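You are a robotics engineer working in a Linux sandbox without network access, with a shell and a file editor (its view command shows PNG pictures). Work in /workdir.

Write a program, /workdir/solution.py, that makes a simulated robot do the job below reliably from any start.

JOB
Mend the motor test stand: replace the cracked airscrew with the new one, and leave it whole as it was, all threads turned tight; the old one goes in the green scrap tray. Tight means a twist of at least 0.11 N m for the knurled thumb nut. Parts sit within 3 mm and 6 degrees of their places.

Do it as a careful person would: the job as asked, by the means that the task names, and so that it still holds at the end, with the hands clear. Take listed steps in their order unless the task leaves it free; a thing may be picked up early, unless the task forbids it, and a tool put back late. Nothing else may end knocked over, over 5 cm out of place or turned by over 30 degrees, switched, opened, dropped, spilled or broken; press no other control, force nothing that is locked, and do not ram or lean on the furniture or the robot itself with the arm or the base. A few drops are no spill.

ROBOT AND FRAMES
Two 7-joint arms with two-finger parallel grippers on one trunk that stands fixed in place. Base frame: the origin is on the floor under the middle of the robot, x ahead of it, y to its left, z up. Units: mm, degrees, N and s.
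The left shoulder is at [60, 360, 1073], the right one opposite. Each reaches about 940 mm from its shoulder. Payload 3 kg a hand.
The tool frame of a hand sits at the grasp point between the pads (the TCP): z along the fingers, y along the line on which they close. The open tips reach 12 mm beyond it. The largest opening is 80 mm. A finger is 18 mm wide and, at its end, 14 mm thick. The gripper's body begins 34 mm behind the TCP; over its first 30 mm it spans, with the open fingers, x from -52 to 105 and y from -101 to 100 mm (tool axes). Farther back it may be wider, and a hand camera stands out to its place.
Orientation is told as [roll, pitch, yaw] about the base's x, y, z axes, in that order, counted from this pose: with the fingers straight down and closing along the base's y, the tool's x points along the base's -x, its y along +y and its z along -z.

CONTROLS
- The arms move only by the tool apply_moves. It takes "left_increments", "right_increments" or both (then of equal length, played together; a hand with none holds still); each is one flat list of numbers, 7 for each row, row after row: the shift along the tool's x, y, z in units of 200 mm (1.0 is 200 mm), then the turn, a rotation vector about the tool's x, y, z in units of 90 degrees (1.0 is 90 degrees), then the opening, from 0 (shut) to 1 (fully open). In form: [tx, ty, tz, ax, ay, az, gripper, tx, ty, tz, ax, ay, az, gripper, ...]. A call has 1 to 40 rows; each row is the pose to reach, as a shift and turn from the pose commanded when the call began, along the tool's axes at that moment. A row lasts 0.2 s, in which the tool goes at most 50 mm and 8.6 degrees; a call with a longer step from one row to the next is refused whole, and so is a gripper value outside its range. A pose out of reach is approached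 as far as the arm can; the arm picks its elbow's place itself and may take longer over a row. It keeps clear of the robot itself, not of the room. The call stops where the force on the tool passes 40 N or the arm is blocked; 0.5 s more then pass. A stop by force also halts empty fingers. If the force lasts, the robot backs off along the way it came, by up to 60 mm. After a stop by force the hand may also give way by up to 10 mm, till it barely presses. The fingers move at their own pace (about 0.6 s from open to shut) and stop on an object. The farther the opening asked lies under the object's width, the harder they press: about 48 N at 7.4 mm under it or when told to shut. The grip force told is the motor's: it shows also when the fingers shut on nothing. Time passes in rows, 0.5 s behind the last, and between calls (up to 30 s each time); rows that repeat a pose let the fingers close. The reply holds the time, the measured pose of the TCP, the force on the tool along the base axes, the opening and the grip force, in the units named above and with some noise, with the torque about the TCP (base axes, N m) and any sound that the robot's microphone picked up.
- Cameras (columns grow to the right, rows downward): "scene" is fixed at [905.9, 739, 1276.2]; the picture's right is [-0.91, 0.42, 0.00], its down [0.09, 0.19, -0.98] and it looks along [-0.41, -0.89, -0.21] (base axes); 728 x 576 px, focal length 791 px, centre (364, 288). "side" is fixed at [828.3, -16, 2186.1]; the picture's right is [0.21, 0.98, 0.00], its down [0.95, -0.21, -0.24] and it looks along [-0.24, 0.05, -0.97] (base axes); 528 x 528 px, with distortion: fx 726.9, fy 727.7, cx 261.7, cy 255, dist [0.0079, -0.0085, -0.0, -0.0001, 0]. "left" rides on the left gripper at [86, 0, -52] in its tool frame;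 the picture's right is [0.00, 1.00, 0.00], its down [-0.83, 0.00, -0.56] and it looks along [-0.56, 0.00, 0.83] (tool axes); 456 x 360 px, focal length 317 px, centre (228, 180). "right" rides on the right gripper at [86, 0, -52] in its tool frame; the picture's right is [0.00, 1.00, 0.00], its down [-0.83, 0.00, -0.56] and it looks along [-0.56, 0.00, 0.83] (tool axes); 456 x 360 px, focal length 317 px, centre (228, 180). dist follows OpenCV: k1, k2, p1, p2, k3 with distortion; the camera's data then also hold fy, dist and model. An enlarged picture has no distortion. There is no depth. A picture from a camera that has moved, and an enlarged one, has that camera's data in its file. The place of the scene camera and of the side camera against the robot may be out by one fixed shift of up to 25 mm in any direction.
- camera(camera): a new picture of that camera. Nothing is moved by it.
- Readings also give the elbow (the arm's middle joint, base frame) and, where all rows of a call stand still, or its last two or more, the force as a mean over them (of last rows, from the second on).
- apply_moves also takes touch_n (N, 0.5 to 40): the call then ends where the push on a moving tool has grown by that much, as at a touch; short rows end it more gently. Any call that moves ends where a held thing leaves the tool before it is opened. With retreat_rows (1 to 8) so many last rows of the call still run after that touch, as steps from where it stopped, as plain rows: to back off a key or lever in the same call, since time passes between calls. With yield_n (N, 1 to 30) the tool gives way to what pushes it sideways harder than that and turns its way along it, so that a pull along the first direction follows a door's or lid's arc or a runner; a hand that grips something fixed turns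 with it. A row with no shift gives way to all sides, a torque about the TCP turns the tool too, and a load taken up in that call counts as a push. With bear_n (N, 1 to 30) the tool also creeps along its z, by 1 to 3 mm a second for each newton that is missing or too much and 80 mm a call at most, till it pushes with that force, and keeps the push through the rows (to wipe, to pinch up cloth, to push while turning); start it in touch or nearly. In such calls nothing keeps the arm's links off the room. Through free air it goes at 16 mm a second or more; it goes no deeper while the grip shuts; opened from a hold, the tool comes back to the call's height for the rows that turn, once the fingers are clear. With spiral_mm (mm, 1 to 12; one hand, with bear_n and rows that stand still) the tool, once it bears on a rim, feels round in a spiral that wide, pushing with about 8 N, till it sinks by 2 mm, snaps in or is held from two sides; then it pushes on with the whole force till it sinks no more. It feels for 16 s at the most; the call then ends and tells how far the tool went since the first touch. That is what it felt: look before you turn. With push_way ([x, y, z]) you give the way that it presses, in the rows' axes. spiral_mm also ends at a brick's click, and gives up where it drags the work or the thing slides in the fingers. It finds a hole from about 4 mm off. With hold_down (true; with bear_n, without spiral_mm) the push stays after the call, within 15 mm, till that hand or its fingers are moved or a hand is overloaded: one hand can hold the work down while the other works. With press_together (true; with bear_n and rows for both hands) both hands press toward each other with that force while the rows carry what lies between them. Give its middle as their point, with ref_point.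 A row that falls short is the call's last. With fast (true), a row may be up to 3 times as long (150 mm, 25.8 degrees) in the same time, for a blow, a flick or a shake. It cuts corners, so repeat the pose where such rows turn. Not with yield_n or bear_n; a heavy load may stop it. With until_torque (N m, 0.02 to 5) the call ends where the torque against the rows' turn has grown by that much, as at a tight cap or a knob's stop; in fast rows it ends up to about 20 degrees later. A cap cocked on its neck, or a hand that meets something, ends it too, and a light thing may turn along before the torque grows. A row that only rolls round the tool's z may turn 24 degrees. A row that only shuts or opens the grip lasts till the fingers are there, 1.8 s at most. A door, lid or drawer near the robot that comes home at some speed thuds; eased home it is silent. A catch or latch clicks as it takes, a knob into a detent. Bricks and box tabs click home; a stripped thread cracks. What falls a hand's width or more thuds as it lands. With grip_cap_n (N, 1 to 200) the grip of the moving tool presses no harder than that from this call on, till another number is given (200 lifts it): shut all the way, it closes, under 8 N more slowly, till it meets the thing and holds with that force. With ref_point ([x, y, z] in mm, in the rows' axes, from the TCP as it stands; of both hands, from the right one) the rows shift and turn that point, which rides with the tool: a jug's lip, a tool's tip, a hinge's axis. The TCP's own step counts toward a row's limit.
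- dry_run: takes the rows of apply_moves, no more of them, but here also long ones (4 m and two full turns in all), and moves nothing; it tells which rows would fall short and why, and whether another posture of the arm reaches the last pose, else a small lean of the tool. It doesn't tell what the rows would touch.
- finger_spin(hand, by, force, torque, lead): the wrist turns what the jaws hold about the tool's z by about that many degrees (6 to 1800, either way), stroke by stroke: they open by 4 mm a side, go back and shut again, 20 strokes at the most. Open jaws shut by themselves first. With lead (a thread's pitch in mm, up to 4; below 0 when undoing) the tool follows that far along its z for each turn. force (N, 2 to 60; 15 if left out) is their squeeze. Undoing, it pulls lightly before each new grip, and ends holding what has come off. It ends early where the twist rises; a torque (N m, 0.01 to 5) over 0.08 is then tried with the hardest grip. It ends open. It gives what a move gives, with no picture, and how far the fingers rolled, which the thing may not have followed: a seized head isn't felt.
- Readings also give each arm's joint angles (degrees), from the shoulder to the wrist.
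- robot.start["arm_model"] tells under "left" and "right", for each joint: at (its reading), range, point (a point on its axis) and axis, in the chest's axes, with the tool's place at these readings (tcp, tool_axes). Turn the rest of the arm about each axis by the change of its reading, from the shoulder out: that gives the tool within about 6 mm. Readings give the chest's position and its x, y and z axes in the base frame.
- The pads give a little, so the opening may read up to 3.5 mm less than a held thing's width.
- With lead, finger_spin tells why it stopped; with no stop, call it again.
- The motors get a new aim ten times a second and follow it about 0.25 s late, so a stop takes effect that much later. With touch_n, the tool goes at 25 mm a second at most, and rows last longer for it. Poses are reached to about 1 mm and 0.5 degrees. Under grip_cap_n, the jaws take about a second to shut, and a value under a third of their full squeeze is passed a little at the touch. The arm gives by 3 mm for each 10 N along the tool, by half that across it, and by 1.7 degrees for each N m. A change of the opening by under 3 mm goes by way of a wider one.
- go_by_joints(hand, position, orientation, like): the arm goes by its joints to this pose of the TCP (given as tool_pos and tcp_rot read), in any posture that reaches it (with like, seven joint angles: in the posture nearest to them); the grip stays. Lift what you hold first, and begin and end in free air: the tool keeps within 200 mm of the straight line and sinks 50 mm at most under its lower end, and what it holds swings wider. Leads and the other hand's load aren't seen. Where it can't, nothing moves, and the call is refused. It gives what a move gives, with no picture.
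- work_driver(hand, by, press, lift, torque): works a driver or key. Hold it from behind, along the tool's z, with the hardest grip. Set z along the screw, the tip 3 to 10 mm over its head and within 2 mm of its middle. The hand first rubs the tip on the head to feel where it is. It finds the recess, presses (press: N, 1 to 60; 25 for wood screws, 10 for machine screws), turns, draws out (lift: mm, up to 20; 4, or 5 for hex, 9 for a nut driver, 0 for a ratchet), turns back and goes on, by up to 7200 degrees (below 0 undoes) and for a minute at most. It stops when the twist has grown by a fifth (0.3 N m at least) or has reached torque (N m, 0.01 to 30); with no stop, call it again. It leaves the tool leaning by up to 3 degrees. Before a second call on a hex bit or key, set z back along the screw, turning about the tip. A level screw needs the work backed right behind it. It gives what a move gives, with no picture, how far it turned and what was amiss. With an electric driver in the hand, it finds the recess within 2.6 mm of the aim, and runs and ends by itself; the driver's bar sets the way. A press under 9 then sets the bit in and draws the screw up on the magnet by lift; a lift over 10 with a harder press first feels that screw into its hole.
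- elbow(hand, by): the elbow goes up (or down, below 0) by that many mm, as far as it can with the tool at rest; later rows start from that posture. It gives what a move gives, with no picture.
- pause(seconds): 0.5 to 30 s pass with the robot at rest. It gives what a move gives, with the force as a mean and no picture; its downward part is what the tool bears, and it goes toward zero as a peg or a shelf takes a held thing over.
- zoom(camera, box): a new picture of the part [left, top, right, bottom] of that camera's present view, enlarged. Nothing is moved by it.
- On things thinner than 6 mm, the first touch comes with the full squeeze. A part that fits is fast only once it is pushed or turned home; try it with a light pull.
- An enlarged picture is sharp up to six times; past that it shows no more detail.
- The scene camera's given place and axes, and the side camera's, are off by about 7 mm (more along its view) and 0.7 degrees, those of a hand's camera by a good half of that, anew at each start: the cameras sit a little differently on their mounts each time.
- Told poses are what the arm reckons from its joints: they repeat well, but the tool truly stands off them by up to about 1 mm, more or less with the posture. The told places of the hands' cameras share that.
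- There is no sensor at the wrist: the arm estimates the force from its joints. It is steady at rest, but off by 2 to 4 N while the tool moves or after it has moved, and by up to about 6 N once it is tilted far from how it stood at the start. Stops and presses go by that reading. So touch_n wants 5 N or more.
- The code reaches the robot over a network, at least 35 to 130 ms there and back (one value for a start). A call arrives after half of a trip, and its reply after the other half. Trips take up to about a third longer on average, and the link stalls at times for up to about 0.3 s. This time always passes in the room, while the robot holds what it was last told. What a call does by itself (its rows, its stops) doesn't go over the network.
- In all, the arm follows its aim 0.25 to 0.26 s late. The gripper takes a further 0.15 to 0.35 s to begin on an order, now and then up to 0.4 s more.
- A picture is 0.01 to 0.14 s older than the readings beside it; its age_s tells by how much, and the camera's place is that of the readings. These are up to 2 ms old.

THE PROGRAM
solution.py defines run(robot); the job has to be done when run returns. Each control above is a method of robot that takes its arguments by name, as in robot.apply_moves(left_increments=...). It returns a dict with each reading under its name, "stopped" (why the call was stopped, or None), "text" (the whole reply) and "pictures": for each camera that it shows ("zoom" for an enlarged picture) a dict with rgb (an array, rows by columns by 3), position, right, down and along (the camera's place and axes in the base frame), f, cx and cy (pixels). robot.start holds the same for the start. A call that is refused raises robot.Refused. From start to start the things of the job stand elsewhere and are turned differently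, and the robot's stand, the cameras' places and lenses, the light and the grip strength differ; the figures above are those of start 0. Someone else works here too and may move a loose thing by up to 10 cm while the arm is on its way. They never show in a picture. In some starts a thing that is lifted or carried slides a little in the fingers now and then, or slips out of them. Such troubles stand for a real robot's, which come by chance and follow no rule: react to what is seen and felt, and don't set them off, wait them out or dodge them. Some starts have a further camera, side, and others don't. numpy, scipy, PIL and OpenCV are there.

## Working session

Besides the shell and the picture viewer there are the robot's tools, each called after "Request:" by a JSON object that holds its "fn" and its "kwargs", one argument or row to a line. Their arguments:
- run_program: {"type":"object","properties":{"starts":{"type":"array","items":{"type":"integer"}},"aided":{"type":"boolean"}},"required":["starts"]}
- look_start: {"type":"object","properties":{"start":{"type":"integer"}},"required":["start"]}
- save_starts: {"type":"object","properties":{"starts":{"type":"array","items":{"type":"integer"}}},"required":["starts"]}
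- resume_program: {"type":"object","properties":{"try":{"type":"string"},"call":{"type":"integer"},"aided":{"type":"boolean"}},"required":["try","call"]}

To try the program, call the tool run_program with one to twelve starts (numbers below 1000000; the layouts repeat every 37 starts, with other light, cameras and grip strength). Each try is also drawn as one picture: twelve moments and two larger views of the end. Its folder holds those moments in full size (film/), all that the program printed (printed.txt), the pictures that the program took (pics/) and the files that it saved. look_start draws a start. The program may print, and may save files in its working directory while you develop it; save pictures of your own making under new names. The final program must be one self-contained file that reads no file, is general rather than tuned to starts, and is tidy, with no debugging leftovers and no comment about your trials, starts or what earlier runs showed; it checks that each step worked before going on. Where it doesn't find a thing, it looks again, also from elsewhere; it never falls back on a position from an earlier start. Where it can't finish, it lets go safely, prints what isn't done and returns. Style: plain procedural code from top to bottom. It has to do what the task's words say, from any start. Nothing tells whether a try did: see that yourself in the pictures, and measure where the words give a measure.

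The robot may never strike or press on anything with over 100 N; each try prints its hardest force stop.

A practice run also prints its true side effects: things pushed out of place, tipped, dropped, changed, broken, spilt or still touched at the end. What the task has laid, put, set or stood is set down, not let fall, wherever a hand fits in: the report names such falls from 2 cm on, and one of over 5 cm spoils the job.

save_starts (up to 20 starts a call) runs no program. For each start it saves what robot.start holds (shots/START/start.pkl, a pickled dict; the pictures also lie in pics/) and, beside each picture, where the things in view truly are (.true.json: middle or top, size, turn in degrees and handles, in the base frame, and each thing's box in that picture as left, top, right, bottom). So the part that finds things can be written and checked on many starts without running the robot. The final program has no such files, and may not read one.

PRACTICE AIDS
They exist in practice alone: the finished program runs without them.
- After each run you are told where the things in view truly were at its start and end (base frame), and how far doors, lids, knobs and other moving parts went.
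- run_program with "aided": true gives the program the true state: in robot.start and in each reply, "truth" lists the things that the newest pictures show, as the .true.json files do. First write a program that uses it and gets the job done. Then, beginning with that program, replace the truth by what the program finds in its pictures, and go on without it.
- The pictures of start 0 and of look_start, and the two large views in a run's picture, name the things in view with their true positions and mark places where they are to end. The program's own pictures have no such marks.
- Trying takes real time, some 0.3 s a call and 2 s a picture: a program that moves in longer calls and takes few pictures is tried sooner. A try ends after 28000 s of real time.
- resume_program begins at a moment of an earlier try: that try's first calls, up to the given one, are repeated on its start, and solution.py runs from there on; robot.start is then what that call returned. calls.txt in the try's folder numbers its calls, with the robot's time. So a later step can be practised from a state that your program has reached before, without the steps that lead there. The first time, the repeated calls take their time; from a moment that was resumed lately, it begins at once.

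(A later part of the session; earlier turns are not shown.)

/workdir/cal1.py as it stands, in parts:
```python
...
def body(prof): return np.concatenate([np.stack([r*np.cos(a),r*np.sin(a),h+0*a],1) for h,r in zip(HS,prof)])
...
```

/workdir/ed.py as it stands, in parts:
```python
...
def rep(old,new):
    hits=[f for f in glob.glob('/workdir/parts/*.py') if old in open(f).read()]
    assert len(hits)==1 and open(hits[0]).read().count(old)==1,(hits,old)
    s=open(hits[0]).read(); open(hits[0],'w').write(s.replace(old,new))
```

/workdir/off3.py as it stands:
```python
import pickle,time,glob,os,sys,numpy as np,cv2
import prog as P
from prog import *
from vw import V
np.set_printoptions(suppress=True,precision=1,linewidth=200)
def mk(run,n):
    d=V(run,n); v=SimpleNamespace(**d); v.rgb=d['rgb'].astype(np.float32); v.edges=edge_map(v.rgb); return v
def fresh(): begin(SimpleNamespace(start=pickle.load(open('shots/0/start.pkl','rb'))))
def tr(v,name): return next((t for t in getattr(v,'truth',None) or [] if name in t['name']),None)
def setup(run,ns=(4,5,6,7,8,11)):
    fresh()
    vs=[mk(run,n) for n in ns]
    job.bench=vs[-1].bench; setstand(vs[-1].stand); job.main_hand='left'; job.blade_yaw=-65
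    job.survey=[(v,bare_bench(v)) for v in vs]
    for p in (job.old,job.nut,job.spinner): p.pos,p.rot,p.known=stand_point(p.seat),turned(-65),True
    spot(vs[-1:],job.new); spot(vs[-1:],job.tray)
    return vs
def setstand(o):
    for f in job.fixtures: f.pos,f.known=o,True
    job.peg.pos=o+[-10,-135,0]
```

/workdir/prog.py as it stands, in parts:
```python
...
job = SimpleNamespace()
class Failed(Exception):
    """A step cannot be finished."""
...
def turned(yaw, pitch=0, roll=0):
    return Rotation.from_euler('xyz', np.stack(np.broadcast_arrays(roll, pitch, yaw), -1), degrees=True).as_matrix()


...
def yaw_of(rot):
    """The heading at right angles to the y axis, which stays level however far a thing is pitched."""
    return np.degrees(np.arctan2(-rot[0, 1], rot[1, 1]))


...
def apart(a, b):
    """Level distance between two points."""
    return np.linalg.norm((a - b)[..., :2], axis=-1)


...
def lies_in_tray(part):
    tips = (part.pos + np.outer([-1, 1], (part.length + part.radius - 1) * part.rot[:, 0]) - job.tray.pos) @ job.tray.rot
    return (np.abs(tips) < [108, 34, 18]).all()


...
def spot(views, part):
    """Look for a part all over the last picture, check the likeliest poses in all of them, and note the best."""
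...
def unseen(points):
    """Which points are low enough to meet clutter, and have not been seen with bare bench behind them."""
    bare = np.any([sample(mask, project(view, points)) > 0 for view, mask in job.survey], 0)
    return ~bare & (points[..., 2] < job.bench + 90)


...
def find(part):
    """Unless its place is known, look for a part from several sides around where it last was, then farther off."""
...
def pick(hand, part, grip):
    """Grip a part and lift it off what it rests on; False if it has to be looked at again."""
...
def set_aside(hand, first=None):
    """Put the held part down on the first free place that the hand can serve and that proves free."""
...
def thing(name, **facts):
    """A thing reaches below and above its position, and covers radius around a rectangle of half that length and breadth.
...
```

```bash
cd /workdir; cat parts/e_find.py parts/f_handle.py
```

```text
# ---------------------------------------------------------------- finding

def calibrate_camera(hand):
    """Find where the camera sits on the hand from the fingers in its pictures."""
    arm, places = job.arms[hand], []
    arm.calibrated = True
    for opening in (58, 44, 30, 51, 37, 64):
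        set_fingers(hand, opening)
        view, (pos, rot) = take_view(hand), pose(hand)
        outline = finger_outline(job.reply[hand + '_opening'])
        seen, _, score = fit([view], lambda eye: outline, pos, rot, [shift(way) for way in view.axes * [[11], [11], [22]]])
        place = arm.camera + (pos - seen) @ rot
        agreeing = [other for other in places if np.linalg.norm(other - place) < 1]
        if agreeing and score > 0.3:
            arm.camera = np.mean(agreeing + [place], 0)
            return
        places.append(place)
    raise Failed(f'the {hand} camera does not show its fingers clearly')


def stand_in_view(view):
    """The best match of a red spinner over an airscrew in a picture: position, rotation, score."""
    fits = [(None, None, 0)]
    for way, distance in patches(view, job.spinner):
        if 150 < distance < 500:
            pos, rot, _ = fit_part([view], job.spinner, view.eye + distance * way - 5 * UP, np.eye(3), 6, distance / 4)
            if colour_match(view, job.spinner, pos, rot) > 0.4 and 150 < np.linalg.norm(pos - view.eye) < 500:
                freedoms = [shift(2 * view.axes[0]), shift(2 * view.axes[1]), shift(25 * unit(pos - view.eye)), twist(8 * UP)]
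                fits += [fit([view], stand_outline, pos, turned(yaw), freedoms) for yaw in range(0, 180, 15)]
    return max(fits, key=lambda result: result[2])


def glimpse_stand():
    """Look over the space ahead from high up until the stand shows; return its spinner's rough pose."""
    for hand, x, y in [('left', 520, 110), ('left', 600, 40), ('right', 520, -200), ('left', 520, 380), ('left', 660, 150)]:
        travel(hand, np.array([x, y, clear_height(hand, 0)]), 0)
        set_fingers(hand, 80)
        pos, rot, score = stand_in_view(take_view(hand))
        if score > 0.3:
            return pos, rot
    raise Failed('the test stand is not to be seen')


def measure_stand():
    """Fix the motor's axis, the bench's height and the airscrew's turn from views from all round."""
    pos, rot = glimpse_stand()
    job.bench = pos[2] - SPINNER_SEAT + 15
    job.main_hand = hand = min(HANDS, key=lambda h: stretch(h, pos, tool_rotation(0)) - 60 * SIDE[h])
    views, weights, pulls, yaws = [], [], [], []
    for turn in (90, 0, -90, 45, -45, 135):
        yaw, slack = MID_YAW[hand] + turn, 5 if views else 14
        travel(hand, in_reach(hand, at_height(pos, clear_height(hand, 0)), tool_rotation(yaw)), yaw)
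        view = take_view(hand)
        seen, seen_rot, score = fit([view], stand_outline, pos, rot, [shift(way) for way in slack * np.eye(3)] + [twist(4 * UP)])
        if score > 0.3:
            pos, rot = fit_part([view], job.spinner, seen, np.eye(3), 2, 4)[0], seen_rot
            job.bench, sight = pos[2] - SPINNER_SEAT, unit(pos - view.eye)
            views.append(view)
            weights.append(np.eye(3) - 0.9 * np.outer(sight, sight))
            pulls.append(weights[-1] @ pos)
            yaws.append(yaw_of(rot))
        if len(views) == 3:
            job.stand.pos = np.linalg.solve(sum(weights), sum(pulls)) - SPINNER_SEAT * UP
            job.bench, job.blade_yaw = job.stand.pos[2], np.mean(nearest(np.array(yaws), yaws[0], 180))
            return views
    raise Failed('the test stand cannot be measured')


def survey():
    """Find the stand with its parts, the free bench around it, the new airscrew and the tray."""
    views = measure_stand()
    for part in (job.old, job.nut, job.spinner):
        part.pos, part.rot, part.known = stand_point(part.seat), turned(job.blade_yaw), True
    for thing in job.fixtures + [job.new, job.tray]:
        thing.pos = job.stand.pos
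    for hand, y, yaw in [('left', 130, -100), ('left', 60, 0), ('right', -140, 0)]:
        views.append(view_from_above(hand, job.stand.pos + [0, y, 0], yaw, 280))
    job.survey = [(view, bare_bench(view)) for view in views]
    for thing in (job.new, job.tray):
        spot(views[-1:], thing)
        find(thing)
    job.peg.pos = at_height(job.new.pos, job.bench)
    for fixture in job.fixtures:
        fixture.known = True
    return True


def find(part):
    """Unless its place is known, look for a part from several sides around where it last was, then farther off."""
    if part.known:
        return
    for offset in [(0, 0, 0), (0, -170, 0), (0, 170, 0), (150, 0, 0)]:
        target, views = at_height(part.pos, job.bench) + offset, []
        hand = min(HANDS, key=lambda h: stretch(h, target, tool_rotation(0)) + 60 * job.arms[h].resting)
        for turn in (60, -30, -120, 140):
            views.append(view_from_above(hand, target, MID_YAW[hand] + turn * SIDE[hand], 230 if part.length else 180))
            if len(views) > 1 and (spot(views[-2:], part) or spot(views[:-3:-1], part)):
                return
    raise Failed(f'the {part.name} is not to be found')


# ---------------------------------------------------------------- picking up and setting down

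def look_closely(hand, part, grip):
    """Bring the open hand just over a part and look; True if it lies where it was thought to be."""
    aim, bore, back = part.pos, part.rot[:, 2], approach(part, part.pos, part.rot, grip)[0]
    make_way(hand)
    job.arms[hand].opening = part.width + 18
    legs = legs_over(hand, back, grip.yaw, grip.pitch)
    if legs:
        go(hand, *legs)
    if move(hand, (back, 5, grip.yaw, grip.pitch), touch_n=10):
        part.bad_grips.append((aim, hand, grip))
        return False
    if not confirm(take_view(hand), part):
        part.decoys.append(aim)
        part.bad_grips.append((aim, hand, grip))
    return part.known and np.linalg.norm(part.pos - aim) < 5 and part.rot[:, 2] @ bore > 0.95


def reach_down(hand, part, grip):
    """Lower the open fingers round a part; False, with the hand drawn back, if they meet something."""
    grip.yaw = heading(part, part.rot, grip.yaw) + grip.skew
    back, over, point = approach(part, part.pos, part.rot, grip)
    cramped = (any(apart(place, part.pos) < 10 for place, _, _ in part.bad_grips)
               or finger_room(part, point, tool_rotation(grip.yaw, grip.pitch), part.width + 18) < 2) and not on_shaft(part.pos)
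    set_fingers(hand, part.width + (7 if cramped else 18) + abs(grip.skew) / 3)
    stop = move(hand, (back, 5, grip.yaw, grip.pitch), (over, 5), (point, 4), touch_n=10)
    if stop and np.linalg.norm(tcp(hand) - point) > 4:
        give_up_grip(hand, part, grip)
        return False
    return True


def give_up_grip(hand, part, grip):
    part.bad_grips.append((part.pos, hand, grip))
    back, over, _ = approach(part, part.pos, part.rot, grip)
    go(hand, (at_height(tcp(hand), max(tcp(hand)[2], over[2])), 10), (back, 15))


def pick(hand, part, grip):
    """Grip a part and lift it off what it rests on; False if it has to be looked at again."""
    if not (look_closely(hand, part, grip) and reach_down(hand, part, grip)):
        return False
    set_fingers(hand, part.width - 9, grip_cap_n=40)
    if not -3.5 < job.reply[hand + '_opening'] - part.width < 3.5 + abs(grip.skew) / 2:
        set_fingers(hand, part.width + 12)
        give_up_grip(hand, part, grip)
        return False
    take_hold(hand, part, grip)
    back, over, _ = approach(part, part.pos, part.rot, grip)
    if on_shaft(part.pos):
        lift_off_shaft(hand)
    else:
        go(hand, (at_height(tcp(hand), over[2]), 6), (back, 15))
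    return True


def take_hold(hand, part, grip):
    arm = job.arms[hand]
    arm.held, arm.grip, arm.gripped = part, grip, job.reply[hand + '_opening']
    part.known, part.laid, part.decoys = False, False, []
    note_load(hand, part.pos, part.rot)
    arm.offset[1] = 0


def lift_off_shaft(hand):
    go(hand, (at_height(tcp(hand), clear_height(hand, job.arms[hand].pitch)), 5))


def measure_load(hand):
    """See how the held part sits in the fingers now."""
    part, rot = job.arms[hand].held, pose(hand)[1]
    freedoms = [shift(5 * rot[:, 0]), shift(1.5 * rot[:, 1]), shift(6 * rot[:, 2]), twist(10 * rot[:, 1])]
    freedoms += [twist(14 * rot[:, 2])] if part.length else []
    seen, seen_rot, score = fit([take_view(hand)], part.outline, *load_pose(hand), freedoms)
    if score > 0.3:
        note_load(hand, seen, seen_rot)


def let_go(hand, opening):
    """Open the fingers and draw the hand back to where its camera shows the part."""
    arm = job.arms[hand]
    part, arm.held = arm.held, None
    part.pos, part.rot = load_pose(hand)
    set_fingers(hand, arm.gripped + opening)
    over = tcp(hand) + (26 if on_shaft(part.pos) else 8) * UP
    go(hand, (over, 10), (over - 40 * pose(hand)[1][:, 2], 15))


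def set_down(hand, pos, rot, grip, opening=16):
    """Lower the held part until it bears at pos, and let go; False, still holding it, if it meets something else."""
    part, tool = job.arms[hand].held, tool_rotation(grip.yaw, grip.pitch)
    point = pos - tool @ job.arms[hand].offset
    back = point + 10 * UP - 26 * tool[:, 2]
    travel(hand, back, grip.yaw, grip.pitch)
    stop = move(hand, (point + 10 * UP, 5), (point - 8 * UP, 2), touch_n=6)
    if not stop or np.linalg.norm(tcp(hand) - point) > 9:
        go(hand, (back, 10))
        return False
    let_go(hand, opening)
    part.pos, part.rot, part.laid = at_height(part.pos, pos[2]), rot, True
    confirm(take_view(hand), part)
    return True


def set_aside(hand, first=None):
    """Put the held part down on the first free place that the hand can serve and that proves free."""
    part, tried = job.arms[hand].held, []
    for pos, rot in ([first] if first else []) + [place[1:] for place in free_places(part)]:
        if all(apart(pos, other) > 40 for other in tried) and len(tried) < 4:
            grip = best_put(hand, pos, rot)
            if grip is not None:
                if set_down(hand, pos, rot, grip):
                    return
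                tried.append(pos)
    raise Failed(f'there is no room to set the {part.name} down')


def fetch(part, goal):
    """Pick a part up so that it can go to the goal, and return the plan; None if it has only been brought nearer to that."""
    if awkwardness(part, part.pos) > AWKWARD and (drag_clear(part) if part.length else uncover(part)):
        return None
    plan, place = plan_carry(all_grips(part, part.pos, part.rot), all_grips(part, *goal)), None
    if not plan or plan.pick.cost > AWKWARD:
        cost, *detour = stopover(part, goal)
        if not plan or cost < plan.cost:
            plan, place = detour
    if not pick(plan.hand, part, plan.pick):
        return None
    return set_aside(plan.hand, place) if place else plan


def best_slide(part, tool):
    """The shift over the bench that frees a part best and has room for the hand on it; None if none helps."""
    hand = (part.above + 12) * UP + HAND_FRONT @ tool.T
    blades = np.outer(np.linspace(-part.length, part.length, 13), part.rot[:, 0])
    slides = [(awkwardness(part, part.pos) - 1, None)]
    for way, distance in itertools.product(ring(1, 0, 16)[1:], (8, 16, 25, 35, 50, 70)):
        path = part.pos + np.outer(np.linspace(8, distance, 6), way)
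        if clearance(path, part).min() > 8 and clearance(path[:, None] + hand, part).min() > 0:
            brushing = (8 - clearance(path[-1] + blades, part).min()).clip(0) / 8
            slides.append((awkwardness(part, path[-1]) + brushing + 2 * unseen(path)[-1] + distance / 50, distance * way))
    return min(slides, key=lambda slide: slide[0])[1]


def drag_clear(part):
    """Press the shut fingers on a hemmed-in airscrew's hub and slide it to where they fit round; False if that is no help."""
    top = thing(part.name, width=-7, leans=(0, -20, 20, -30, 30), pos=part.pos + part.above * UP, radius=9)
    top.bad_grips = part.bad_grips
    presses = [(way.cost, hand, way) for hand, ways in all_grips(top, top.pos, top.rot).items() for way in ways]
    if on_shaft(part.pos) or not presses:
        return False
    _, hand, grip = min(presses, key=lambda press: press[0])
    slide = best_slide(part, tool_rotation(grip.yaw, grip.pitch))
    if slide is not None and look_closely(hand, part, grip):
        back, over, point = approach(top, part.pos + part.above * UP, top.rot, grip)
        set_fingers(hand, 0, grip_cap_n=40)
        if move(hand, (over, 5), (point - 8 * UP, 2), touch_n=5) and tcp(hand)[2] < point[2] + 3:
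            move(hand, (tcp(hand) + slide, 2), bear_n=8, push_way=(-UP @ pose(hand)[1]).tolist())
        else:
            part.bad_grips.append((part.pos, hand, grip))
        go(hand, (tcp(hand) + 10 * UP - 30 * pose(hand)[1][:, 2], 10), within=8)
        part.pos, part.known = at_height(tcp(hand), part.pos[2]), False
    return slide is not None


def uncover(part):
    """Swing the new airscrew's blades away from over a part; False if that is no help."""
    new, rot, costs = job.new, job.new.rot, {}
    if not sits_true(new):
        return False
    for turn in (0, -45, 45, 90):
        new.rot = turned(turn) @ rot
        costs[turn] = awkwardness(part, part.pos) + 1.5 * bool(turn) + abs(turn) / 200
    new.rot, turn = rot, min(costs, key=costs.get)
    if turn:
        swing_airscrew(job.blade_yaw + turn)
    return bool(turn)


def swing_airscrew(yaw):
    """Slacken the nut if it is tight, and turn the new airscrew to that heading with the fingers astride a blade."""
    new, hand = job.new, job.main_hand
    if job.tight:
        if grasp_nut() is None:
            return
        job.tight = False
        turn_nut(hand, -360, 30, 0.4)
    start = yaw_of(new.rot)
    turns = np.linspace(start, nearest(yaw, start, 180), 8)
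    arcs = [stand_point(new.seat + 7) + turned(turns + blade) @ [70, -4.4, 0] for blade in (0, 180)]
    arc = min(arcs, key=lambda points: apart(points, shoulder(hand)).max())
    yaws = turns + nearest(turns.mean(), MID_YAW[hand], 180) - turns.mean()
    travel(hand, arc[0] + 25 * UP, yaws[0])
    set_fingers(hand, 36)
    if not move(hand, (arc[0], 4), touch_n=8):
        set_fingers(hand, 20)
        move(hand, *[(point, 5, wrist, 0) for point, wrist in zip(arc[1:], yaws[1:])], touch_n=10)
        set_fingers(hand, 36)
    go(hand, (tcp(hand) + 25 * UP, 10))
    new.known = False


def turn_over(hand):
    """Turn the held airscrew over: the other hand pinches a blade and twists it half round between the opened fingers."""
    arm, part, other = job.arms[hand], job.arms[hand].held, HANDS[hand == 'left']
    attitude = -90 * SIDE[hand], arm.grip.lean
    travel(hand, in_reach(hand, stand_point(230) + [-80, -30, 0], tool_rotation(*attitude)), *attitude)
    measure_load(hand)
    hub, rot = load_pose(hand)
    rot = rot @ turned(0 if rot[1, 0] * SIDE[other] > 0 else 180)
    blade, across = rot[:, 0], SIDE[hand] * rot @ -BLADE_NORMAL
    tool, pinch, clear = np.stack([np.cross(blade, across), across, -blade], 1), hub + 71 * blade, hub + 150 * blade
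    twists = [tool @ turned(turn * SIDE[other]) for turn in (0, 90, 180)]
    set_fingers(other, 30)
    try:
        glide(other, clear, tool, 25)
        glide(other, pinch, tool, 8)
        set_fingers(other, 0, grip_cap_n=25)
        arm.held = None
        set_fingers(hand, 70)
        for twisted in twists[1:]:
            glide(other, pinch, twisted, 8)
        arm.held = part
        note_load(hand, hub, rot @ turned(0, 0, 180))
        set_fingers(hand, part.width - 9)
    finally:
        set_fingers(other, 30)
        glide(other, clear, pose(other)[1], 8)
        glide(other, clear, twists[1], 8)
        glide(other, clear, tool, 8)
        glide(other, rest_place(other), tool_rotation(0), 25)
    measure_load(hand)


def slide_on(hand, grip, force):
    """Lower the held part over the shaft and push it as far as it goes; False if it does not go on."""
    arm, pitch = job.arms[hand], grip.pitch
    for _ in range(3):
        point = stand_point(arm.held.seat) - tool_rotation(grip.yaw, pitch) @ arm.offset
        travel(hand, at_height(point, clear_height(hand, pitch)), grip.yaw, pitch, within=1.2)
        move(hand, (point - 5 * UP, 2.5), touch_n=6)
        for _ in range(2):
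            stop = stay(hand, bear_n=force, spiral_mm=3.5, push_way=(-UP @ pose(hand)[1]).tolist())
            if 'sank' in stop and tcp(hand)[2] < point[2] + arm.held.play:
                return True
        lift_off_shaft(hand)
        measure_load(hand)
        pitch -= nearest(tilt_of(load_pose(hand)[1], grip.yaw), 0, arm.held.period)
    return False


def is_seated(hand, part):
    """Look at a part on the shaft: is it down on its seat?"""
    view = take_view(hand)
    freedoms = [shift(7 * UP), shift(1.5 * view.axes[0])] + ([twist(8 * UP)] if part.length else [])
    part.pos, part.rot, score = fit([view], part.outline, stand_point(part.seat + 1), turned(job.blade_yaw), freedoms)
    part.known = score > 0.28
    return sits_true(part)


def grasp_nut():
    """Put the open fingers round the nut on the shaft, straight from above; return the grip, or None."""
    nut, hand = job.nut, job.main_hand
    ways = grips(hand, nut, nut.pos, np.eye(3))
    grip = min(ways[ways.lean == 0], key=lambda way: way.cost, default=None)
    if grip is None or not look_closely(hand, nut, grip) or not on_shaft(nut.pos):
        return None
    nut.pos = at_height(job.stand.pos, max(nut.pos[2], job.bench + NUT_SEAT))
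    return grip if reach_down(hand, nut, grip) else None


def turn_nut(hand, by, force, torque):
    """One run of finger strokes on the nut; tell why it stopped."""
    arm = job.arms[hand]
    arm.held = None
    stay(hand, grip_cap_n=200)
    stop = order(hand, 'finger_spin', hand=hand, by=by, force=force, torque=torque, lead=float(np.sign(by) * THREAD_PITCH))
    arm.yaw, arm.opening = wrist_yaw(hand), job.nut.width + 14
    return stop
```

```bash
cd /workdir; cat parts/g_steps.py; cat build.sh dev.py dropx.py mk.py lg.sh o3.py
```

```text
# ---------------------------------------------------------------- the steps

def take_off_spinner():
    spinner = job.spinner
    find(spinner)
    if on_shaft(spinner.pos):
        _, plan, place = stopover(spinner)
        if pick(plan.hand, spinner, plan.pick):
            set_aside(plan.hand, place)
    return spinner.known and not on_shaft(spinner.pos)


def take_off_nut():
    nut, hand = job.nut, job.main_hand
    find(nut)
    if on_shaft(nut.pos):
        place = stopover(nut)[2]
        grip = grasp_nut()
        if grip is None or not unscrew_nut(hand, grip):
            return False
        set_aside(hand, place)
    return nut.known and not on_shaft(nut.pos)


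def unscrew_nut(hand, grip):
    """Spin the nut off its thread, turn the wrist back and lift the nut clear."""
    nut, offset = job.nut, job.nut.pos - tcp(hand)
    for by, force in [(-360, 30)] + [(-1080, 15)] * 4:
        if 'come off' in turn_nut(hand, by, force, 0.4):
            nut.pos = tcp(hand) + offset[2] * UP
            take_hold(hand, nut, grip)
            set_fingers(hand, nut.width - 9, grip_cap_n=40)
            go(hand, (at_height(tcp(hand), job.bench + SHAFT_TOP + nut.below - offset[2]), 2))
            go(hand, (tcp(hand), 2, grip.yaw, 0))
            lift_off_shaft(hand)
            return True
        go(hand, (at_height(job.stand.pos, tcp(hand)[2]), 5), within=1)
    return False


def scrap_old_airscrew():
    old, tray = job.old, job.tray
    find(tray)
    find(old)
    find(job.new)
    if lies_in_tray(old) and (old.laid or len(old.bad_grips) > 4 or awkwardness(old, old.pos) > 15):
        return True
    if not on_shaft(old.pos) and awkwardness(old, old.pos) > AWKWARD and not sits_true(job.new):
        persist(fit_new_airscrew)
    bed = (TRAY_FLOOR + old.below) * UP
    plan = fetch(old, (tray.pos + bed, tray.rot))
    if not plan:
        return False
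    hand, grip = plan.hand, plan.put
    travel(hand, approach(old, tray.pos + bed, tray.rot, grip)[0], grip.yaw, grip.pitch)
    if confirm_tray(take_view(hand)):
        grip.yaw = heading(old, tray.rot, grip.yaw)
        if set_down(hand, tray.pos + bed, turned(grip.yaw, 0 if old.rot[2, 2] > 0 else 180), grip, opening=8):
            return old.known and confirm_tray(take_view(hand)) and lies_in_tray(old)
    tray.known = False
    set_aside(hand)
    return False


def fit_new_airscrew():
    new = job.new
    find(new)
    if sits_true(new):
        return True
    plan = fetch(new, (stand_point(new.seat), turned(job.blade_yaw)))
    if not plan:
        return False
    hand = plan.hand
    if new.rot[2, 2] < 0 and plan.pick.lean <= 5:
        turn_over(hand)
    if load_pose(hand)[1][2, 2] < 0 or not slide_on(hand, plan.put, 10):
        set_aside(hand)
        return False
    measure_load(hand)
    error = nearest(yaw_of(load_pose(hand)[1]) - job.blade_yaw, 0, 180)
    if abs(error) > 1.5:
        move(hand, (tcp(hand) + 2 * UP, 1, wrist_yaw(hand) - error, job.arms[hand].pitch))
        move(hand, (tcp(hand) - 5 * UP, 1), touch_n=5)
    let_go(hand, 16)
    return is_seated(hand, new)


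def fit_nut():
    nut, hand = job.nut, job.main_hand
    find(job.new)
    find(nut)
    if on_shaft(nut.pos):
        if not sits_true(job.new):
            swing_airscrew(job.blade_yaw)
            return False
        if grasp_nut() is None:
            return False
    else:
        plan = fetch(nut, (stand_point(nut.seat), np.eye(3)))
        if not plan:
            return False
        if not slide_on(plan.hand, plan.put, 8):
            set_aside(plan.hand)
            return False
        if plan.hand != hand or plan.put.pitch != 0 or not sits_true(job.new):
            let_go(plan.hand, 16)
            nut.pos, nut.rot, nut.known = at_height(job.stand.pos, nut.pos[2]), np.eye(3), True
            return False
    for force in (15, 25, 30, 45, 45):
        stop = turn_nut(hand, 900, force, TIGHT)
        if stop:
            break
        go(hand, (stand_point(nut.seat + 10.5), 5), within=1)
    job.tight = 'torque asked for' in stop
    go(hand, (stand_point(nut.seat + 60), 15))
    return is_seated(hand, nut) and is_seated(hand, job.new) and job.tight


def fit_spinner():
    spinner = job.spinner
    find(job.new)
    find(spinner)
    plan = fetch(spinner, (stand_point(spinner.seat), np.eye(3)))
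    if not plan:
        return False
    if not job.tight:
        set_aside(plan.hand)
        persist(fit_nut)
        return False
    job.heard = ''
    if not slide_on(plan.hand, plan.put, 14):
        set_aside(plan.hand)
        return False
    let_go(plan.hand, 18)
    return is_seated(plan.hand, spinner) and 'snap' in job.heard


def persist(step):
    """Do a step until its own check passes, picking up again whatever slips."""
    for _ in range(16):
        try:
            if step():
                return
        except Slipped as slip:
            print(f'The {slip} slipped from the fingers.')
    raise Failed('it did not work in sixteen goes')


def withdraw():
    """Set down whatever is still held and take both hands away."""
    for hand in HANDS:
        try:
            if job.arms[hand].held:
                set_aside(hand)
        except (Failed, Slipped, job.robot.Refused) as trouble:
            print(f'The {hand} hand could not set its load down: {trouble}')
        try:
            if not job.arms[hand].resting:
                rest(hand)
        except (Failed, Slipped, job.robot.Refused) as trouble:
            print(f'The {hand} hand could not withdraw: {trouble}')


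def thing(name, **facts):
    """A thing reaches below and above its position, and covers radius around a rectangle of half that length and breadth.

    A part rests at one of its tilts, may be held at any of its leans, and serves as well when pitched by its period.
    """
    usual = dict(length=0, breadth=0, below=0, seat=0, tilts=(0,), period=180, pos=None, rot=np.eye(3), known=False, laid=False)
    return SimpleNamespace(**{**usual, **facts}, name=name, decoys=[], bad_grips=[])


def begin(robot):
    job.robot, job.reply, job.heard, job.tight = robot, robot.start, '', False
    job.bench = 1026.0                  # an upper bound until it is measured
    job.arms = {hand: SimpleNamespace(yaw=wrist_yaw(hand), pitch=0, opening=80, held=None, resting=False,
                                      camera=CAMERA_PLACE, calibrated=False) for hand in HANDS}
    airscrew = dict(outline=airscrew_outline, guesses=airscrew_guesses, least_score=0.33, radius=14, length=76,
                    below=5.5, above=5.5, width=18, seat=AIRSCREW_SEAT, play=5, tilts=(0, 180), leans=range(-15, 31, 5))
    job.old, job.new = thing('cracked airscrew', shade=0.5, **airscrew), thing('new airscrew', shade=1.05, **airscrew)
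    job.spinner = thing('spinner', outline=spinner_outline, guesses=round_guesses, colour=is_red, profile=SPINNER, least_score=0.36,
                        radius=14, below=12, above=25, width=27, seat=SPINNER_SEAT, play=7,
                        tilts=(0, 106), leans=range(-120, 121, 5), period=360)
    job.nut = thing('thumb nut', outline=nut_outline, guesses=round_guesses, colour=is_brass, profile=NUT, least_score=0.3,
                    radius=10, below=7.5, above=6.5, width=18.7, seat=NUT_SEAT, play=14,
                    tilts=(0, 90), leans=range(-90, 90, 5))
    job.tray = thing('scrap tray', outline=tray_outline, guesses=tray_guesses, least_score=0.15,
                     radius=3.5, length=104, breadth=34, above=25)
    job.things = [job.old, job.new, job.spinner, job.nut, job.tray]
    job.stand, job.peg = thing('post', radius=32, above=59), thing('peg', radius=8, above=35)
    job.fixtures = [job.peg, job.stand, thing('foot', radius=52, above=7), thing('motor', radius=21, above=SHAFT_TOP)]


def run(robot):
    begin(robot)
    steps = [('find the stand, the new airscrew and the tray', survey),
             ('take the spinner off', take_off_spinner),
             ('take the thumb nut off', take_off_nut),
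             ('lay the cracked airscrew in the scrap tray', scrap_old_airscrew),
             ('fit the new airscrew', fit_new_airscrew),
             ('screw the thumb nut tight', fit_nut),
             ('push the spinner on', fit_spinner)]
    try:
        while steps:
            persist(steps[0][1])
            steps.pop(0)
        print('The stand is mended.')
    except (Failed, robot.Refused) as trouble:
        print(f'Stopped: {trouble}. Not done: ' + '; '.join(name for name, _ in steps) + '.')
    withdraw()
cat prog.py dev.py > solution.py


# ================= development logging (not part of the final program)
import pickle as _pk, traceback as _tb, time as _tm
_log = open('log.txt', 'w', buffering=1)
_n = [0]
np.set_printoptions(suppress=True, precision=1, linewidth=200)
def _say(*a): print(*a, file=_log)
def _desc(a):
    if isinstance(a, SimpleNamespace):
        if hasattr(a, 'name'): return a.name
        if hasattr(a, 'rgb'): return 'view%d' % getattr(a, 'n', -1)
        return '{' + ' '.join('%s=%s' % (k, _desc(v)) for k, v in vars(a).items()) + '}'
    if isinstance(a, np.record): return 'G(y%.0f p%.0f l%d s%d c%.2f)' % tuple(a)
    if isinstance(a, np.ndarray): return str(a) if a.ndim == 1 else 'R(%.1f,%.2f)' % (yaw_of(a), a[2, 2])
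    if isinstance(a, (tuple, list)): return '(' + ','.join(_desc(x) for x in a[:3]) + ')'
    if isinstance(a, float): return '%.2f' % a
    return getattr(a, '__name__', str(a))
def _wrap(name, before=False):
    f = globals()[name]
    def g(*a, **k):
        if before: _say('>>', name, *map(_desc, a))
        r = f(*a, **k)
        parts = [x for x in a if isinstance(x, SimpleNamespace) and hasattr(x, 'name')]
        _say('  <', name, *([] if before else map(_desc, a)), '->', _desc(r), *['@%s %s' % (_desc(p.pos), _desc(p.rot)) for p in parts if p.pos is not None and name != 'fit_part'])
        return r
    g.__name__ = name
    globals()[name] = g
for _f in 'spot confirm confirm_tray is_seated stopover calibrate_camera look_closely reach_down stand_in_view'.split(): _wrap(_f)
for _f in 'turn_over drag_clear uncover swing_airscrew pick set_down set_aside slide_on fetch find grasp_nut measure_load take_off_spinner take_off_nut scrap_old_airscrew fit_new_airscrew fit_nut fit_spinner'.split(): _wrap(_f, True)
_note_load = note_load
def note_load(hand, p, r):
    _note_load(hand, p, r); a = job.arms[hand]
    _say('  load', a.offset, 'tilt %.1f yaw %.1f' % (tilt_of(r, wrist_yaw(hand)), yaw_of(r)))
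_order = order
def order(hand, control, /, **k):
    try: return _order(hand, control, **k)
    finally:
        r = job.reply
        extra = [l[:130] for l in r['text'].split('\n') if not l.startswith(('left', 'right', 't:', 'chest', 'stops so'))]
        held = job.arms[hand].held
        tr = [(t['centre'], t['yaw'], t['tilt']) for t in r.get('truth', []) if held and held.name in t['name']]
        _say('    ', hand[0], r['t'], r[hand + '_tool_pos'], r[hand + '_tcp_rot'], 'F', r[hand + '_contact_force'], 'j%d,%d,%d' % tuple(r[hand + '_joint angles'][:3]), 'o', r[hand + '_opening'], 'g', r[hand + '_grip_force'],
             {a: b for a, b in k.items() if 'incr' not in a} or '', extra or '', tr or '')
_take = take_view
def take_view(hand):
    v = _take(hand); _n[0] += 1; v.n = _n[0]
    d = dict(vars(v)); d.pop('edges'); d['rgb'] = v.rgb.round().astype(np.uint8); d['pose'] = pose(hand); d['hand'] = hand; d['opening'] = job.reply[hand + '_opening']
    d['bench'] = getattr(job, 'bench', None); d['stand'] = job.stand.pos; d['truth'] = _last.get('truth')
    _pk.dump(d, open('view%03d.pkl' % v.n, 'wb')); _say('   view', v.n, hand)
    return v
_run = run
_last = {}
class _Spy:
    def __init__(self, r): self._r = r
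    def __getattr__(self, n): return getattr(self._r, n)
    def camera(self, **k):
        r = self._r.camera(**k); _last['truth'] = r.get('truth'); return r
def run(robot):
    robot = _Spy(robot)
    t = _tm.time()
    try: _run(robot)
    except Exception: print(_tb.format_exc()[-900:])
    _say('END', job.stand.pos, getattr(job, 'blade_yaw', None), {h: job.arms[h].camera for h in HANDS})
    print('t', job.reply['t'], 'real', round(_tm.time() - t), 'views', _n[0])


import copy as _cp
_nsave = [0]
def _save(tag):
    if not hasattr(job, 'survey'): return
    d = {k: v for k, v in vars(job).items() if k in ('bench', 'blade_yaw', 'main_hand', 'tight')}
    d['survey'] = [(dict(eye=v.eye, axes=v.axes, f=v.f, centre=v.centre), m) for v, m in job.survey]
    d['things'] = {t.name: {k: getattr(t, k) for k in ('pos', 'rot', 'known', 'laid')} for t in job.things + job.fixtures}
    d['arms'] = {h: {k: getattr(a, k) for k in ('yaw', 'pitch', 'opening', 'resting', 'camera', 'calibrated')} for h, a in job.arms.items()}
    d['t'] = job.reply['t']
    _nsave[0] += 1
    _pk.dump(d, open('st%02d.pkl' % _nsave[0], 'wb')); _say('STATE', _nsave[0], tag, d['t'])
def _saving(name):
    f = globals()[name]
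    def g():
        _save(name); return f()
    g.__name__ = name
    globals()[name] = g
for _f in 'take_off_spinner take_off_nut scrap_old_airscrew fit_new_airscrew fit_nut fit_spinner'.split(): _saving(_f)
_spot = spot
def spot(views, part):
    r = _spot(views, part)
    t = next((t for t in _last.get('truth') or [] if part.name in t['name']), None)
    if t and 'centre' in t and part is not job.tray: _say('   truth', np.array(t['centre']), 'rel', np.array(t['centre']) - job.stand.pos, t['yaw'], 'tilt', t.get('tilt'))
    return r


# ================= drop experiment (development only)
_rng = np.random.default_rng()
_count = [None]; _drops = [0]; _calls = [0]
_P = {'spinner': 0.55, 'thumb nut': 0.5, 'cracked airscrew': 0.55, 'new airscrew': 0.55}
_MAX = 6
_send = send_rows
_hold = take_hold
def take_hold(hand, part, grip):
    _hold(hand, part, grip)
    n = {'spinner': 30, 'thumb nut': 30}.get(part.name, 30)
    _count[0] = int(_rng.integers(6, n)) if _rng.random() < _P[part.name] and _drops[0] < _MAX else None
    if _count[0] and part is job.nut and on_shaft(part.pos): _count[0] += 26
def send_rows(hand, motions, **options):
    arm = job.arms[hand]
    if arm.held and _count[0] is not None and np.any(motions):
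        if _count[0] < len(motions) and 'touch_n' not in options:
            k, _count[0] = _count[0], None
            motions = list(motions)[:k + 3]
            motions += motions[-1:] * 3
            rows = [float(v) for i, m in enumerate(motions) for v in (*m, (arm.opening if i < k else arm.gripped + 10) / 80)]
            part, arm.held = arm.held, None
            order(hand, 'apply_moves', **{hand + '_increments': rows[:280]})
            arm.opening = arm.gripped + 10
            part.pos = load_pose(hand)[0]
            job.reply = job.robot.pause(seconds=1.5)
            _drops[0] += 1
            _say('DROP', _drops[0], part.name, part.pos - job.stand.pos, 't', job.reply['t'])
            raise Slipped(part.name)
        _count[0] = max(0, _count[0] - len(motions))
    return _send(hand, motions, **options)
"""mk.py RUN STATEFILE FIRST_STEP [extra.py ...]: builds a solution.py that goes on from a saved state, and tells the call to resume at."""
import sys,pickle,zlib,base64,re,os,numpy as np
from types import SimpleNamespace
run,f,first=sys.argv[1:4]
d=pickle.load(open('runs/%s/%s.pkl'%(run,f),'rb'))
if 'old' in d:   # the older format
    o=d; d={k:o[k] for k in ('bench','blade_yaw','main_hand')}
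    d['survey']=[(vars(v),m) for v,m in o['survey']]
    d['things']={t.name:dict(pos=t.pos,rot=t.rot,known=t.known) for t in o['things']}
    for n in ('post','foot','motor'): d['things'][n]=dict(pos=o['stand'].pos,known=True)
    d['things']['peg']=dict(pos=o['stand'].pos+[-10,-135,0],known=True)
    d['arms']={h:{k:getattr(a,k) for k in ('yaw','pitch','opening','resting','camera','calibrated')} for h,a in o['arms'].items()}
    d['t']=float(re.search(r'DROP %s .* t ([\d.]+)'%f.split('_')[1],open('runs/%s/log.txt'%run).read())[1])
    d['tight']=first=='fit_spinner'
calls=[l.split() for l in open('runs/%s/calls.txt'%run)]
call=[c[0] for c in calls if abs(float(c[1])-d['t'])<0.06]
steps='take_off_spinner take_off_nut scrap_old_airscrew fit_new_airscrew fit_nut fit_spinner'.split()
code='''
import zlib as _z, base64 as _b
def survey():
    d = _pk.loads(_z.decompress(_b.b64decode(%r)))
    for k in ('bench', 'blade_yaw', 'main_hand', 'tight'): setattr(job, k, d[k])
    job.survey = [(SimpleNamespace(**v), m) for v, m in d['survey']]
    for t in job.things + job.fixtures: vars(t).update(d['things'][t.name])
    for h in HANDS: vars(job.arms[h]).update(d['arms'][h])
    return True
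_persist = persist
_skip = %r
def persist(step):
    if step.__name__ in _skip: return _skip.remove(step.__name__)
    _persist(step)
'''%(base64.b64encode(zlib.compress(pickle.dumps(d))).decode(),steps[:steps.index(first)])
os.system('cat parts/*.py > prog.py')
open('solution.py','w').write(open('prog.py').read()+open('dev.py').read()+code+''.join(open(e).read() for e in sys.argv[4:]))
print('resume',run,'call',call,'t',d['t'])
#!/bin/sh
# lg.sh run pattern [n]: the log without plain motion lines, from the last/first match of pattern on
sed -n "/$2/,\$p" runs/$1/log.txt | grep -vE "^     [lr] .*g [0-9.-]+ +(\{'touch_n': 10\})? *(\[\(.*)?$|^>> find|< find|< pick|< look_cl|< fetch|   view|< set_aside|>> set_aside" | sed -E "s/the force on the tool changed.*/touch/; s/'push_way.*\} //; s/ F \[[^]]*\]//" | cut -c1-${4:-190} | head -${3:-30}
from off3 import *
import json
def truth(s):
    T={}
    for f in glob.glob('shots/%d/pics/*.true.json'%s):
        d=json.load(open(f)); d=d if isinstance(d,list) else d.get('things',d)
        for t in d: T[t['name']]=t
    return T
setup('014_start8' if os.path.exists('runs/014_start8') else '013_start9'); o8=job.stand.pos.copy(); U=P.unseen
G=lambda g:'y%.0f p%.0f'%(g.yaw,g.pitch)
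f=lambda pl:'%s %s>%s c%.1f'%(pl.hand[0],G(pl.pick),G(pl.put),pl.cost)
for s in map(int,sys.argv[1:]) if len(sys.argv)>1 else range(37):
    T=truth(s)
    o=np.array(T['spinner']['centre'][:2]+[867.6]); P.unseen=lambda p:U(p-o+o8)
    setstand(o); job.bench=o[2]
    job.main_hand=min(HANDS, key=lambda h: stretch(h, stand_point(123), tool_rotation(0)) - 60 * SIDE[h])
    for p in (job.old,job.nut,job.spinner): p.pos,p.rot,p.known=stand_point(p.seat),turned(-65),True
    job.new.pos=o+[-10,-135,22]; job.new.rot=np.eye(3); job.new.known=True
    if 'green scrap tray' not in T: print(s,'none'); continue
    t=T['green scrap tray']
    job.tray.pos=np.array(t['top'][:2]+[867.6]); job.tray.rot=turned(t['yaw']+90); job.tray.known=True
    out=[s,o[:2].round().astype(int),job.main_hand[0],(job.tray.pos-o)[:2].round().astype(int)]
    t=time.time()
    try:
      for part in (job.spinner,job.nut):
        _,pl,place=stopover(part); out+=[(place[0]-o)[:2].astype(int)]+([f(pl)] if pl.pick.pitch or pl.hand!=job.main_hand else []); part.pos,part.rot=place
      for part,goal in ((job.old,(job.tray.pos+9.5*UP,job.tray.rot)),(job.new,(stand_point(103.5),turned(-65))),(job.nut,(stand_point(116.5),np.eye(3))),(job.spinner,(stand_point(123),np.eye(3)))):
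        for k in range(3):
            pl=plan_carry(all_grips(part,part.pos,part.rot),all_grips(part,*goal))
            if pl: break
            _,pl,place=stopover(part,goal); out+=['[',f(pl),(place[0]-o)[:2].astype(int),round(yaw_of(place[1])),']']; part.pos,part.rot=place
        if part.length or pl.pick.pitch or pl.hand!=job.main_hand: out+=[f(pl),'|']
        part.pos,part.rot=goal
    except Failed as e: out.append('FAILED %s'%e)
    print(*out,round(time.time()-t,1))
```

```bash
cd /workdir; cp -r parts parts_v3a; cat ed.py; python3 - <<'E'
from ed import rep
rep('''    if not routes:
        raise Failed(f'no hand can take the {part.name} from where it lies')
    return min(routes, key=lambda route: route[0])
''','''    return min(routes, key=lambda route: route[0], default=(np.inf, None, None))
''')
rep('''    """The best free place on a part's way to the goal; failing that, one as near to the goal as it can be taken."""''',
'''    """Cost, plan and pose of the best free place on a part's way to the goal, or else of one nearer to the goal."""''')
rep('''            plan, place = detour
    if not pick(plan.hand, part, plan.pick):
        return None
    return set_aside(plan.hand, place) if place else plan
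''','''            plan, place = detour
    if not pick(part, plan):
        return None
    if place:
        set_aside(plan.hand, place)
        return None
    return plan
''')
rep('''def pick(hand, part, grip):
    """Grip a part and lift it off what it rests on; False if it has to be looked at again."""
''','''def pick(part, plan):
    """Grip a part and lift it off what it rests on; False if it has to be looked at again."""
    if not plan:
        raise Failed(f'no hand can take the {part.name} from where it lies')
    hand, grip = plan.hand, plan.pick
''')
rep('''        if pick(plan.hand, spinner, plan.pick):''','''        if pick(spinner, plan):''')
rep('''    for thing in job.things + job.fixtures:
        if thing.name != part.name and thing.known:
            offset = (points - thing.pos) @ turned(yaw_of(thing.rot))
            beyond = np.abs(offset[..., :2]) - [thing.length, thing.breadth]
            gap = apart(beyond.clip(0), 0) - thing.radius
            if thing is job.tray and lies_in_tray(part):
                gap = np.maximum(gap, -beyond.max(-1))
            beside = (offset[..., 2] < thing.above + 2) & (offset[..., 2] > -thing.below - 25)
''','''    for other in job.things + job.fixtures:
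        if other.name != part.name and other.known:
            offset = (points - other.pos) @ turned(yaw_of(other.rot))
            beyond = np.abs(offset[..., :2]) - [other.length, other.breadth]
            gap = apart(beyond.clip(0), 0) - other.radius
            if other is job.tray and lies_in_tray(part):
                gap = np.maximum(gap, -beyond.max(-1))
            beside = (offset[..., 2] < other.above + 2) & (offset[..., 2] > -other.below - 25)
''')
rep('''    for thing in job.fixtures + [job.new, job.tray]:
        thing.pos = job.stand.pos
''','''    for other in job.fixtures + [job.new, job.tray]:
        other.pos = job.stand.pos
''')
rep('''    for thing in (job.new, job.tray):
        spot(views[-1:], thing)
        find(thing)
''','''    for other in (job.new, job.tray):
        spot(views[-1:], other)
        find(other)
''')
E
cat parts/*.py > prog.py; time python3 o3.py 0 3 7 12 20 33 2>&1 | cut -c1-260
```

```text
import glob
def rep(old,new):
    hits=[f for f in glob.glob('/workdir/parts/*.py') if old in open(f).read()]
    assert len(hits)==1 and open(hits[0]).read().count(old)==1,(hits,old)
    s=open(hits[0]).read(); open(hits[0],'w').write(s.replace(old,new))
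0 [610 155] l [  87 -233] [ 60 120] [ 10 150] l y-65 p0>y0 p0 c6.9 | l y0 p0>y-65 p0 c1.3 | 9.8
3 [610 105] l [  20 -207] [ 60 120] [ 10 150] l y-65 p0>y1 p0 c7.1 | l y0 p0>y-65 p0 c1.6 | 8.4
7 [710 105] l [   0 -251] [ 60 120] [ 10 150] l y-65 p15>y-175 p15 c7.4 | l y0 p0>y-65 p0 c1.3 | 7.5
12 [610 205] l [ -48 -221] [ 60 120] [ 10 150] l y-65 p0>y3 p0 c7.0 | l y0 p0>y-65 p0 c1.3 | 8.4
20 [660   5] l [ -12 -224] [ 60 120] [ 10 150] r y-65 p0>y2 p0 c7.8 | l y0 p0>y-65 p0 c1.3 | 8.8
33 [660 105] l [  39 -236] [ 60 120] [ 10 150] l y-65 p-5>y-7 p-5 c7.4 | l y0 p0>y-65 p0 c1.3 | 8.4
real	0m59.319s
user	0m51.497s
sys	0m2.694s
```

```bash
cd /workdir; python3 - <<'E'
from ed import rep
rep('''    body = point[:, None] + front
    ways.cost = (3 * (1 - gap.clip(0, 25) / 25) ** 2 + (unseen(body) * (job.bench + 90 - body[..., 2])).mean(1) / 20
''','''    body = point[:, None] + front
    blind = (unseen(body) * (job.bench + 90 - body[..., 2])).mean(1)
    ways.cost = (3 * (1 - gap.clip(0, 25) / 25) ** 2 + np.sqrt(blind) / 2.8
''')
E
cat parts/*.py > prog.py; sed -e "s/^f=lambda pl:.*/f=lambda pl:'%s %s>%s c%.1f'%(pl.hand[0],G(pl.pick),G(pl.put),pl.pick.cost)/" -e "s/if part.length or pl.pick.pitch or pl.hand!=job.main_hand: out/out/" o3.py > o4.py; (for g in "0 3 7" "12 20 33" "1 2 4" "5 6 8"; do python3 o4.py $g 2>&1 | cut -c1-260 & done; wait); nproc
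```

```text
1 [710  55] l [  73 -220] [ 60 120] [ 10 150] r y115 p-5>y185 p-5 c0.4 | l y0 p0>y-65 p0 c1.7 | l y-80 p0>y-80 p0 c0.0 | l y-110 p0>y-110 p0 c0.0 | 15.0
2 [710  55] l [  32 -223] [ 60 120] [ 10 150] r y115 p-5>y180 p-5 c0.4 | l y0 p0>y-65 p0 c1.7 | l y-80 p0>y-80 p0 c0.0 | l y-110 p0>y-110 p0 c0.0 | 20.0
4 [610  55] l [  96 -224] [ 60 120] [ 10 150] r y115 p0>y189 p0 c0.3 | l y0 p0>y-65 p0 c1.7 | l y-80 p0>y-80 p0 c0.0 | l y-110 p0>y-110 p0 c0.0 | 27.2
5 [660   5] l [ -18 -237] [ 60 120] [ 10 150] r y-65 p0>y-5 p0 c0.4 | l y0 p0>y-65 p0 c1.7 | l y-80 p0>y-80 p0 c0.0 | l y-110 p0>y-110 p0 c0.0 | 25.2
6 [710 205] l [  -5 -246] [ 60 120] [ 10 150] l y-65 p0>y-3 p0 c0.0 | l y0 p0>y-65 p0 c1.7 | l y-80 p0>y-80 p0 c0.0 | l y-110 p0>y-110 p0 c0.0 | 18.2
8 [760 155] l [  86 -209] [ 60 120] [ 10 150] [ l y-65 p0>y-90 p0 c0.0 [-120 -200] 90 ] r y90 p20>y181 p20 c3.0 | l y0 p0>y-65 p0 c1.7 | l y-80 p0>y-80 p0 c0.0 | l y-110 p0>y-110 p0 c0.0 | 19.3
0 [610 155] l [  87 -233] [ 60 120] [ 10 150] l y-65 p0>y0 p0 c0.0 | l y0 p0>y-65 p0 c1.7 | l y-80 p0>y-80 p0 c0.0 | l y-110 p0>y-110 p0 c0.0 | 24.1
3 [610 105] l [  20 -207] [ 60 120] [ 10 150] l y-65 p0>y1 p0 c0.0 | l y0 p0>y-65 p0 c2.1 | l y-80 p0>y-80 p0 c0.0 | l y-110 p0>y-110 p0 c0.0 | 23.8
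7 [710 105] l [   0 -251] [ 60 120] [ 10 150] l y-65 p15>y-175 p15 c0.3 | l y0 p0>y-65 p0 c1.7 | l y-80 p0>y-80 p0 c0.0 | l y-110 p0>y-110 p0 c0.0 | 16.6
12 [610 205] l [ -48 -221] [ 60 120] [ 10 150] l y-65 p0>y3 p0 c0.0 | l y0 p0>y-65 p0 c1.7 | l y-80 p0>y-80 p0 c0.0 | l y-110 p0>y-110 p0 c0.0 | 25.2
20 [660   5] l [ -12 -224] [ 60 120] [ 10 150] r y-65 p0>y2 p0 c0.4 | l y0 p0>y-65 p0 c1.7 | l y-80 p0>y-80 p0 c0.0 | l y-110 p0>y-110 p0 c0.0 | 21.5
33 [660 105] l [  39 -236] [ 60 120] [ 10 150] l y-65 p-5>y-7 p-5 c0.1 | l y0 p0>y-65 p0 c1.7 | l y-80 p0>y-80 p0 c0.0 | l y-110 p0>y-110 p0 c0.0 | 18.5
2
```

```bash
cd /workdir; cat parts/*.py > prog.py; sed -i "s/for _f in 'turn_over drag_clear/for _f in 'turn_over drag_clear/" dev.py; sh build.sh; python3 -c "import solution"; rm -f log.txt
```

```text
(no output)
```

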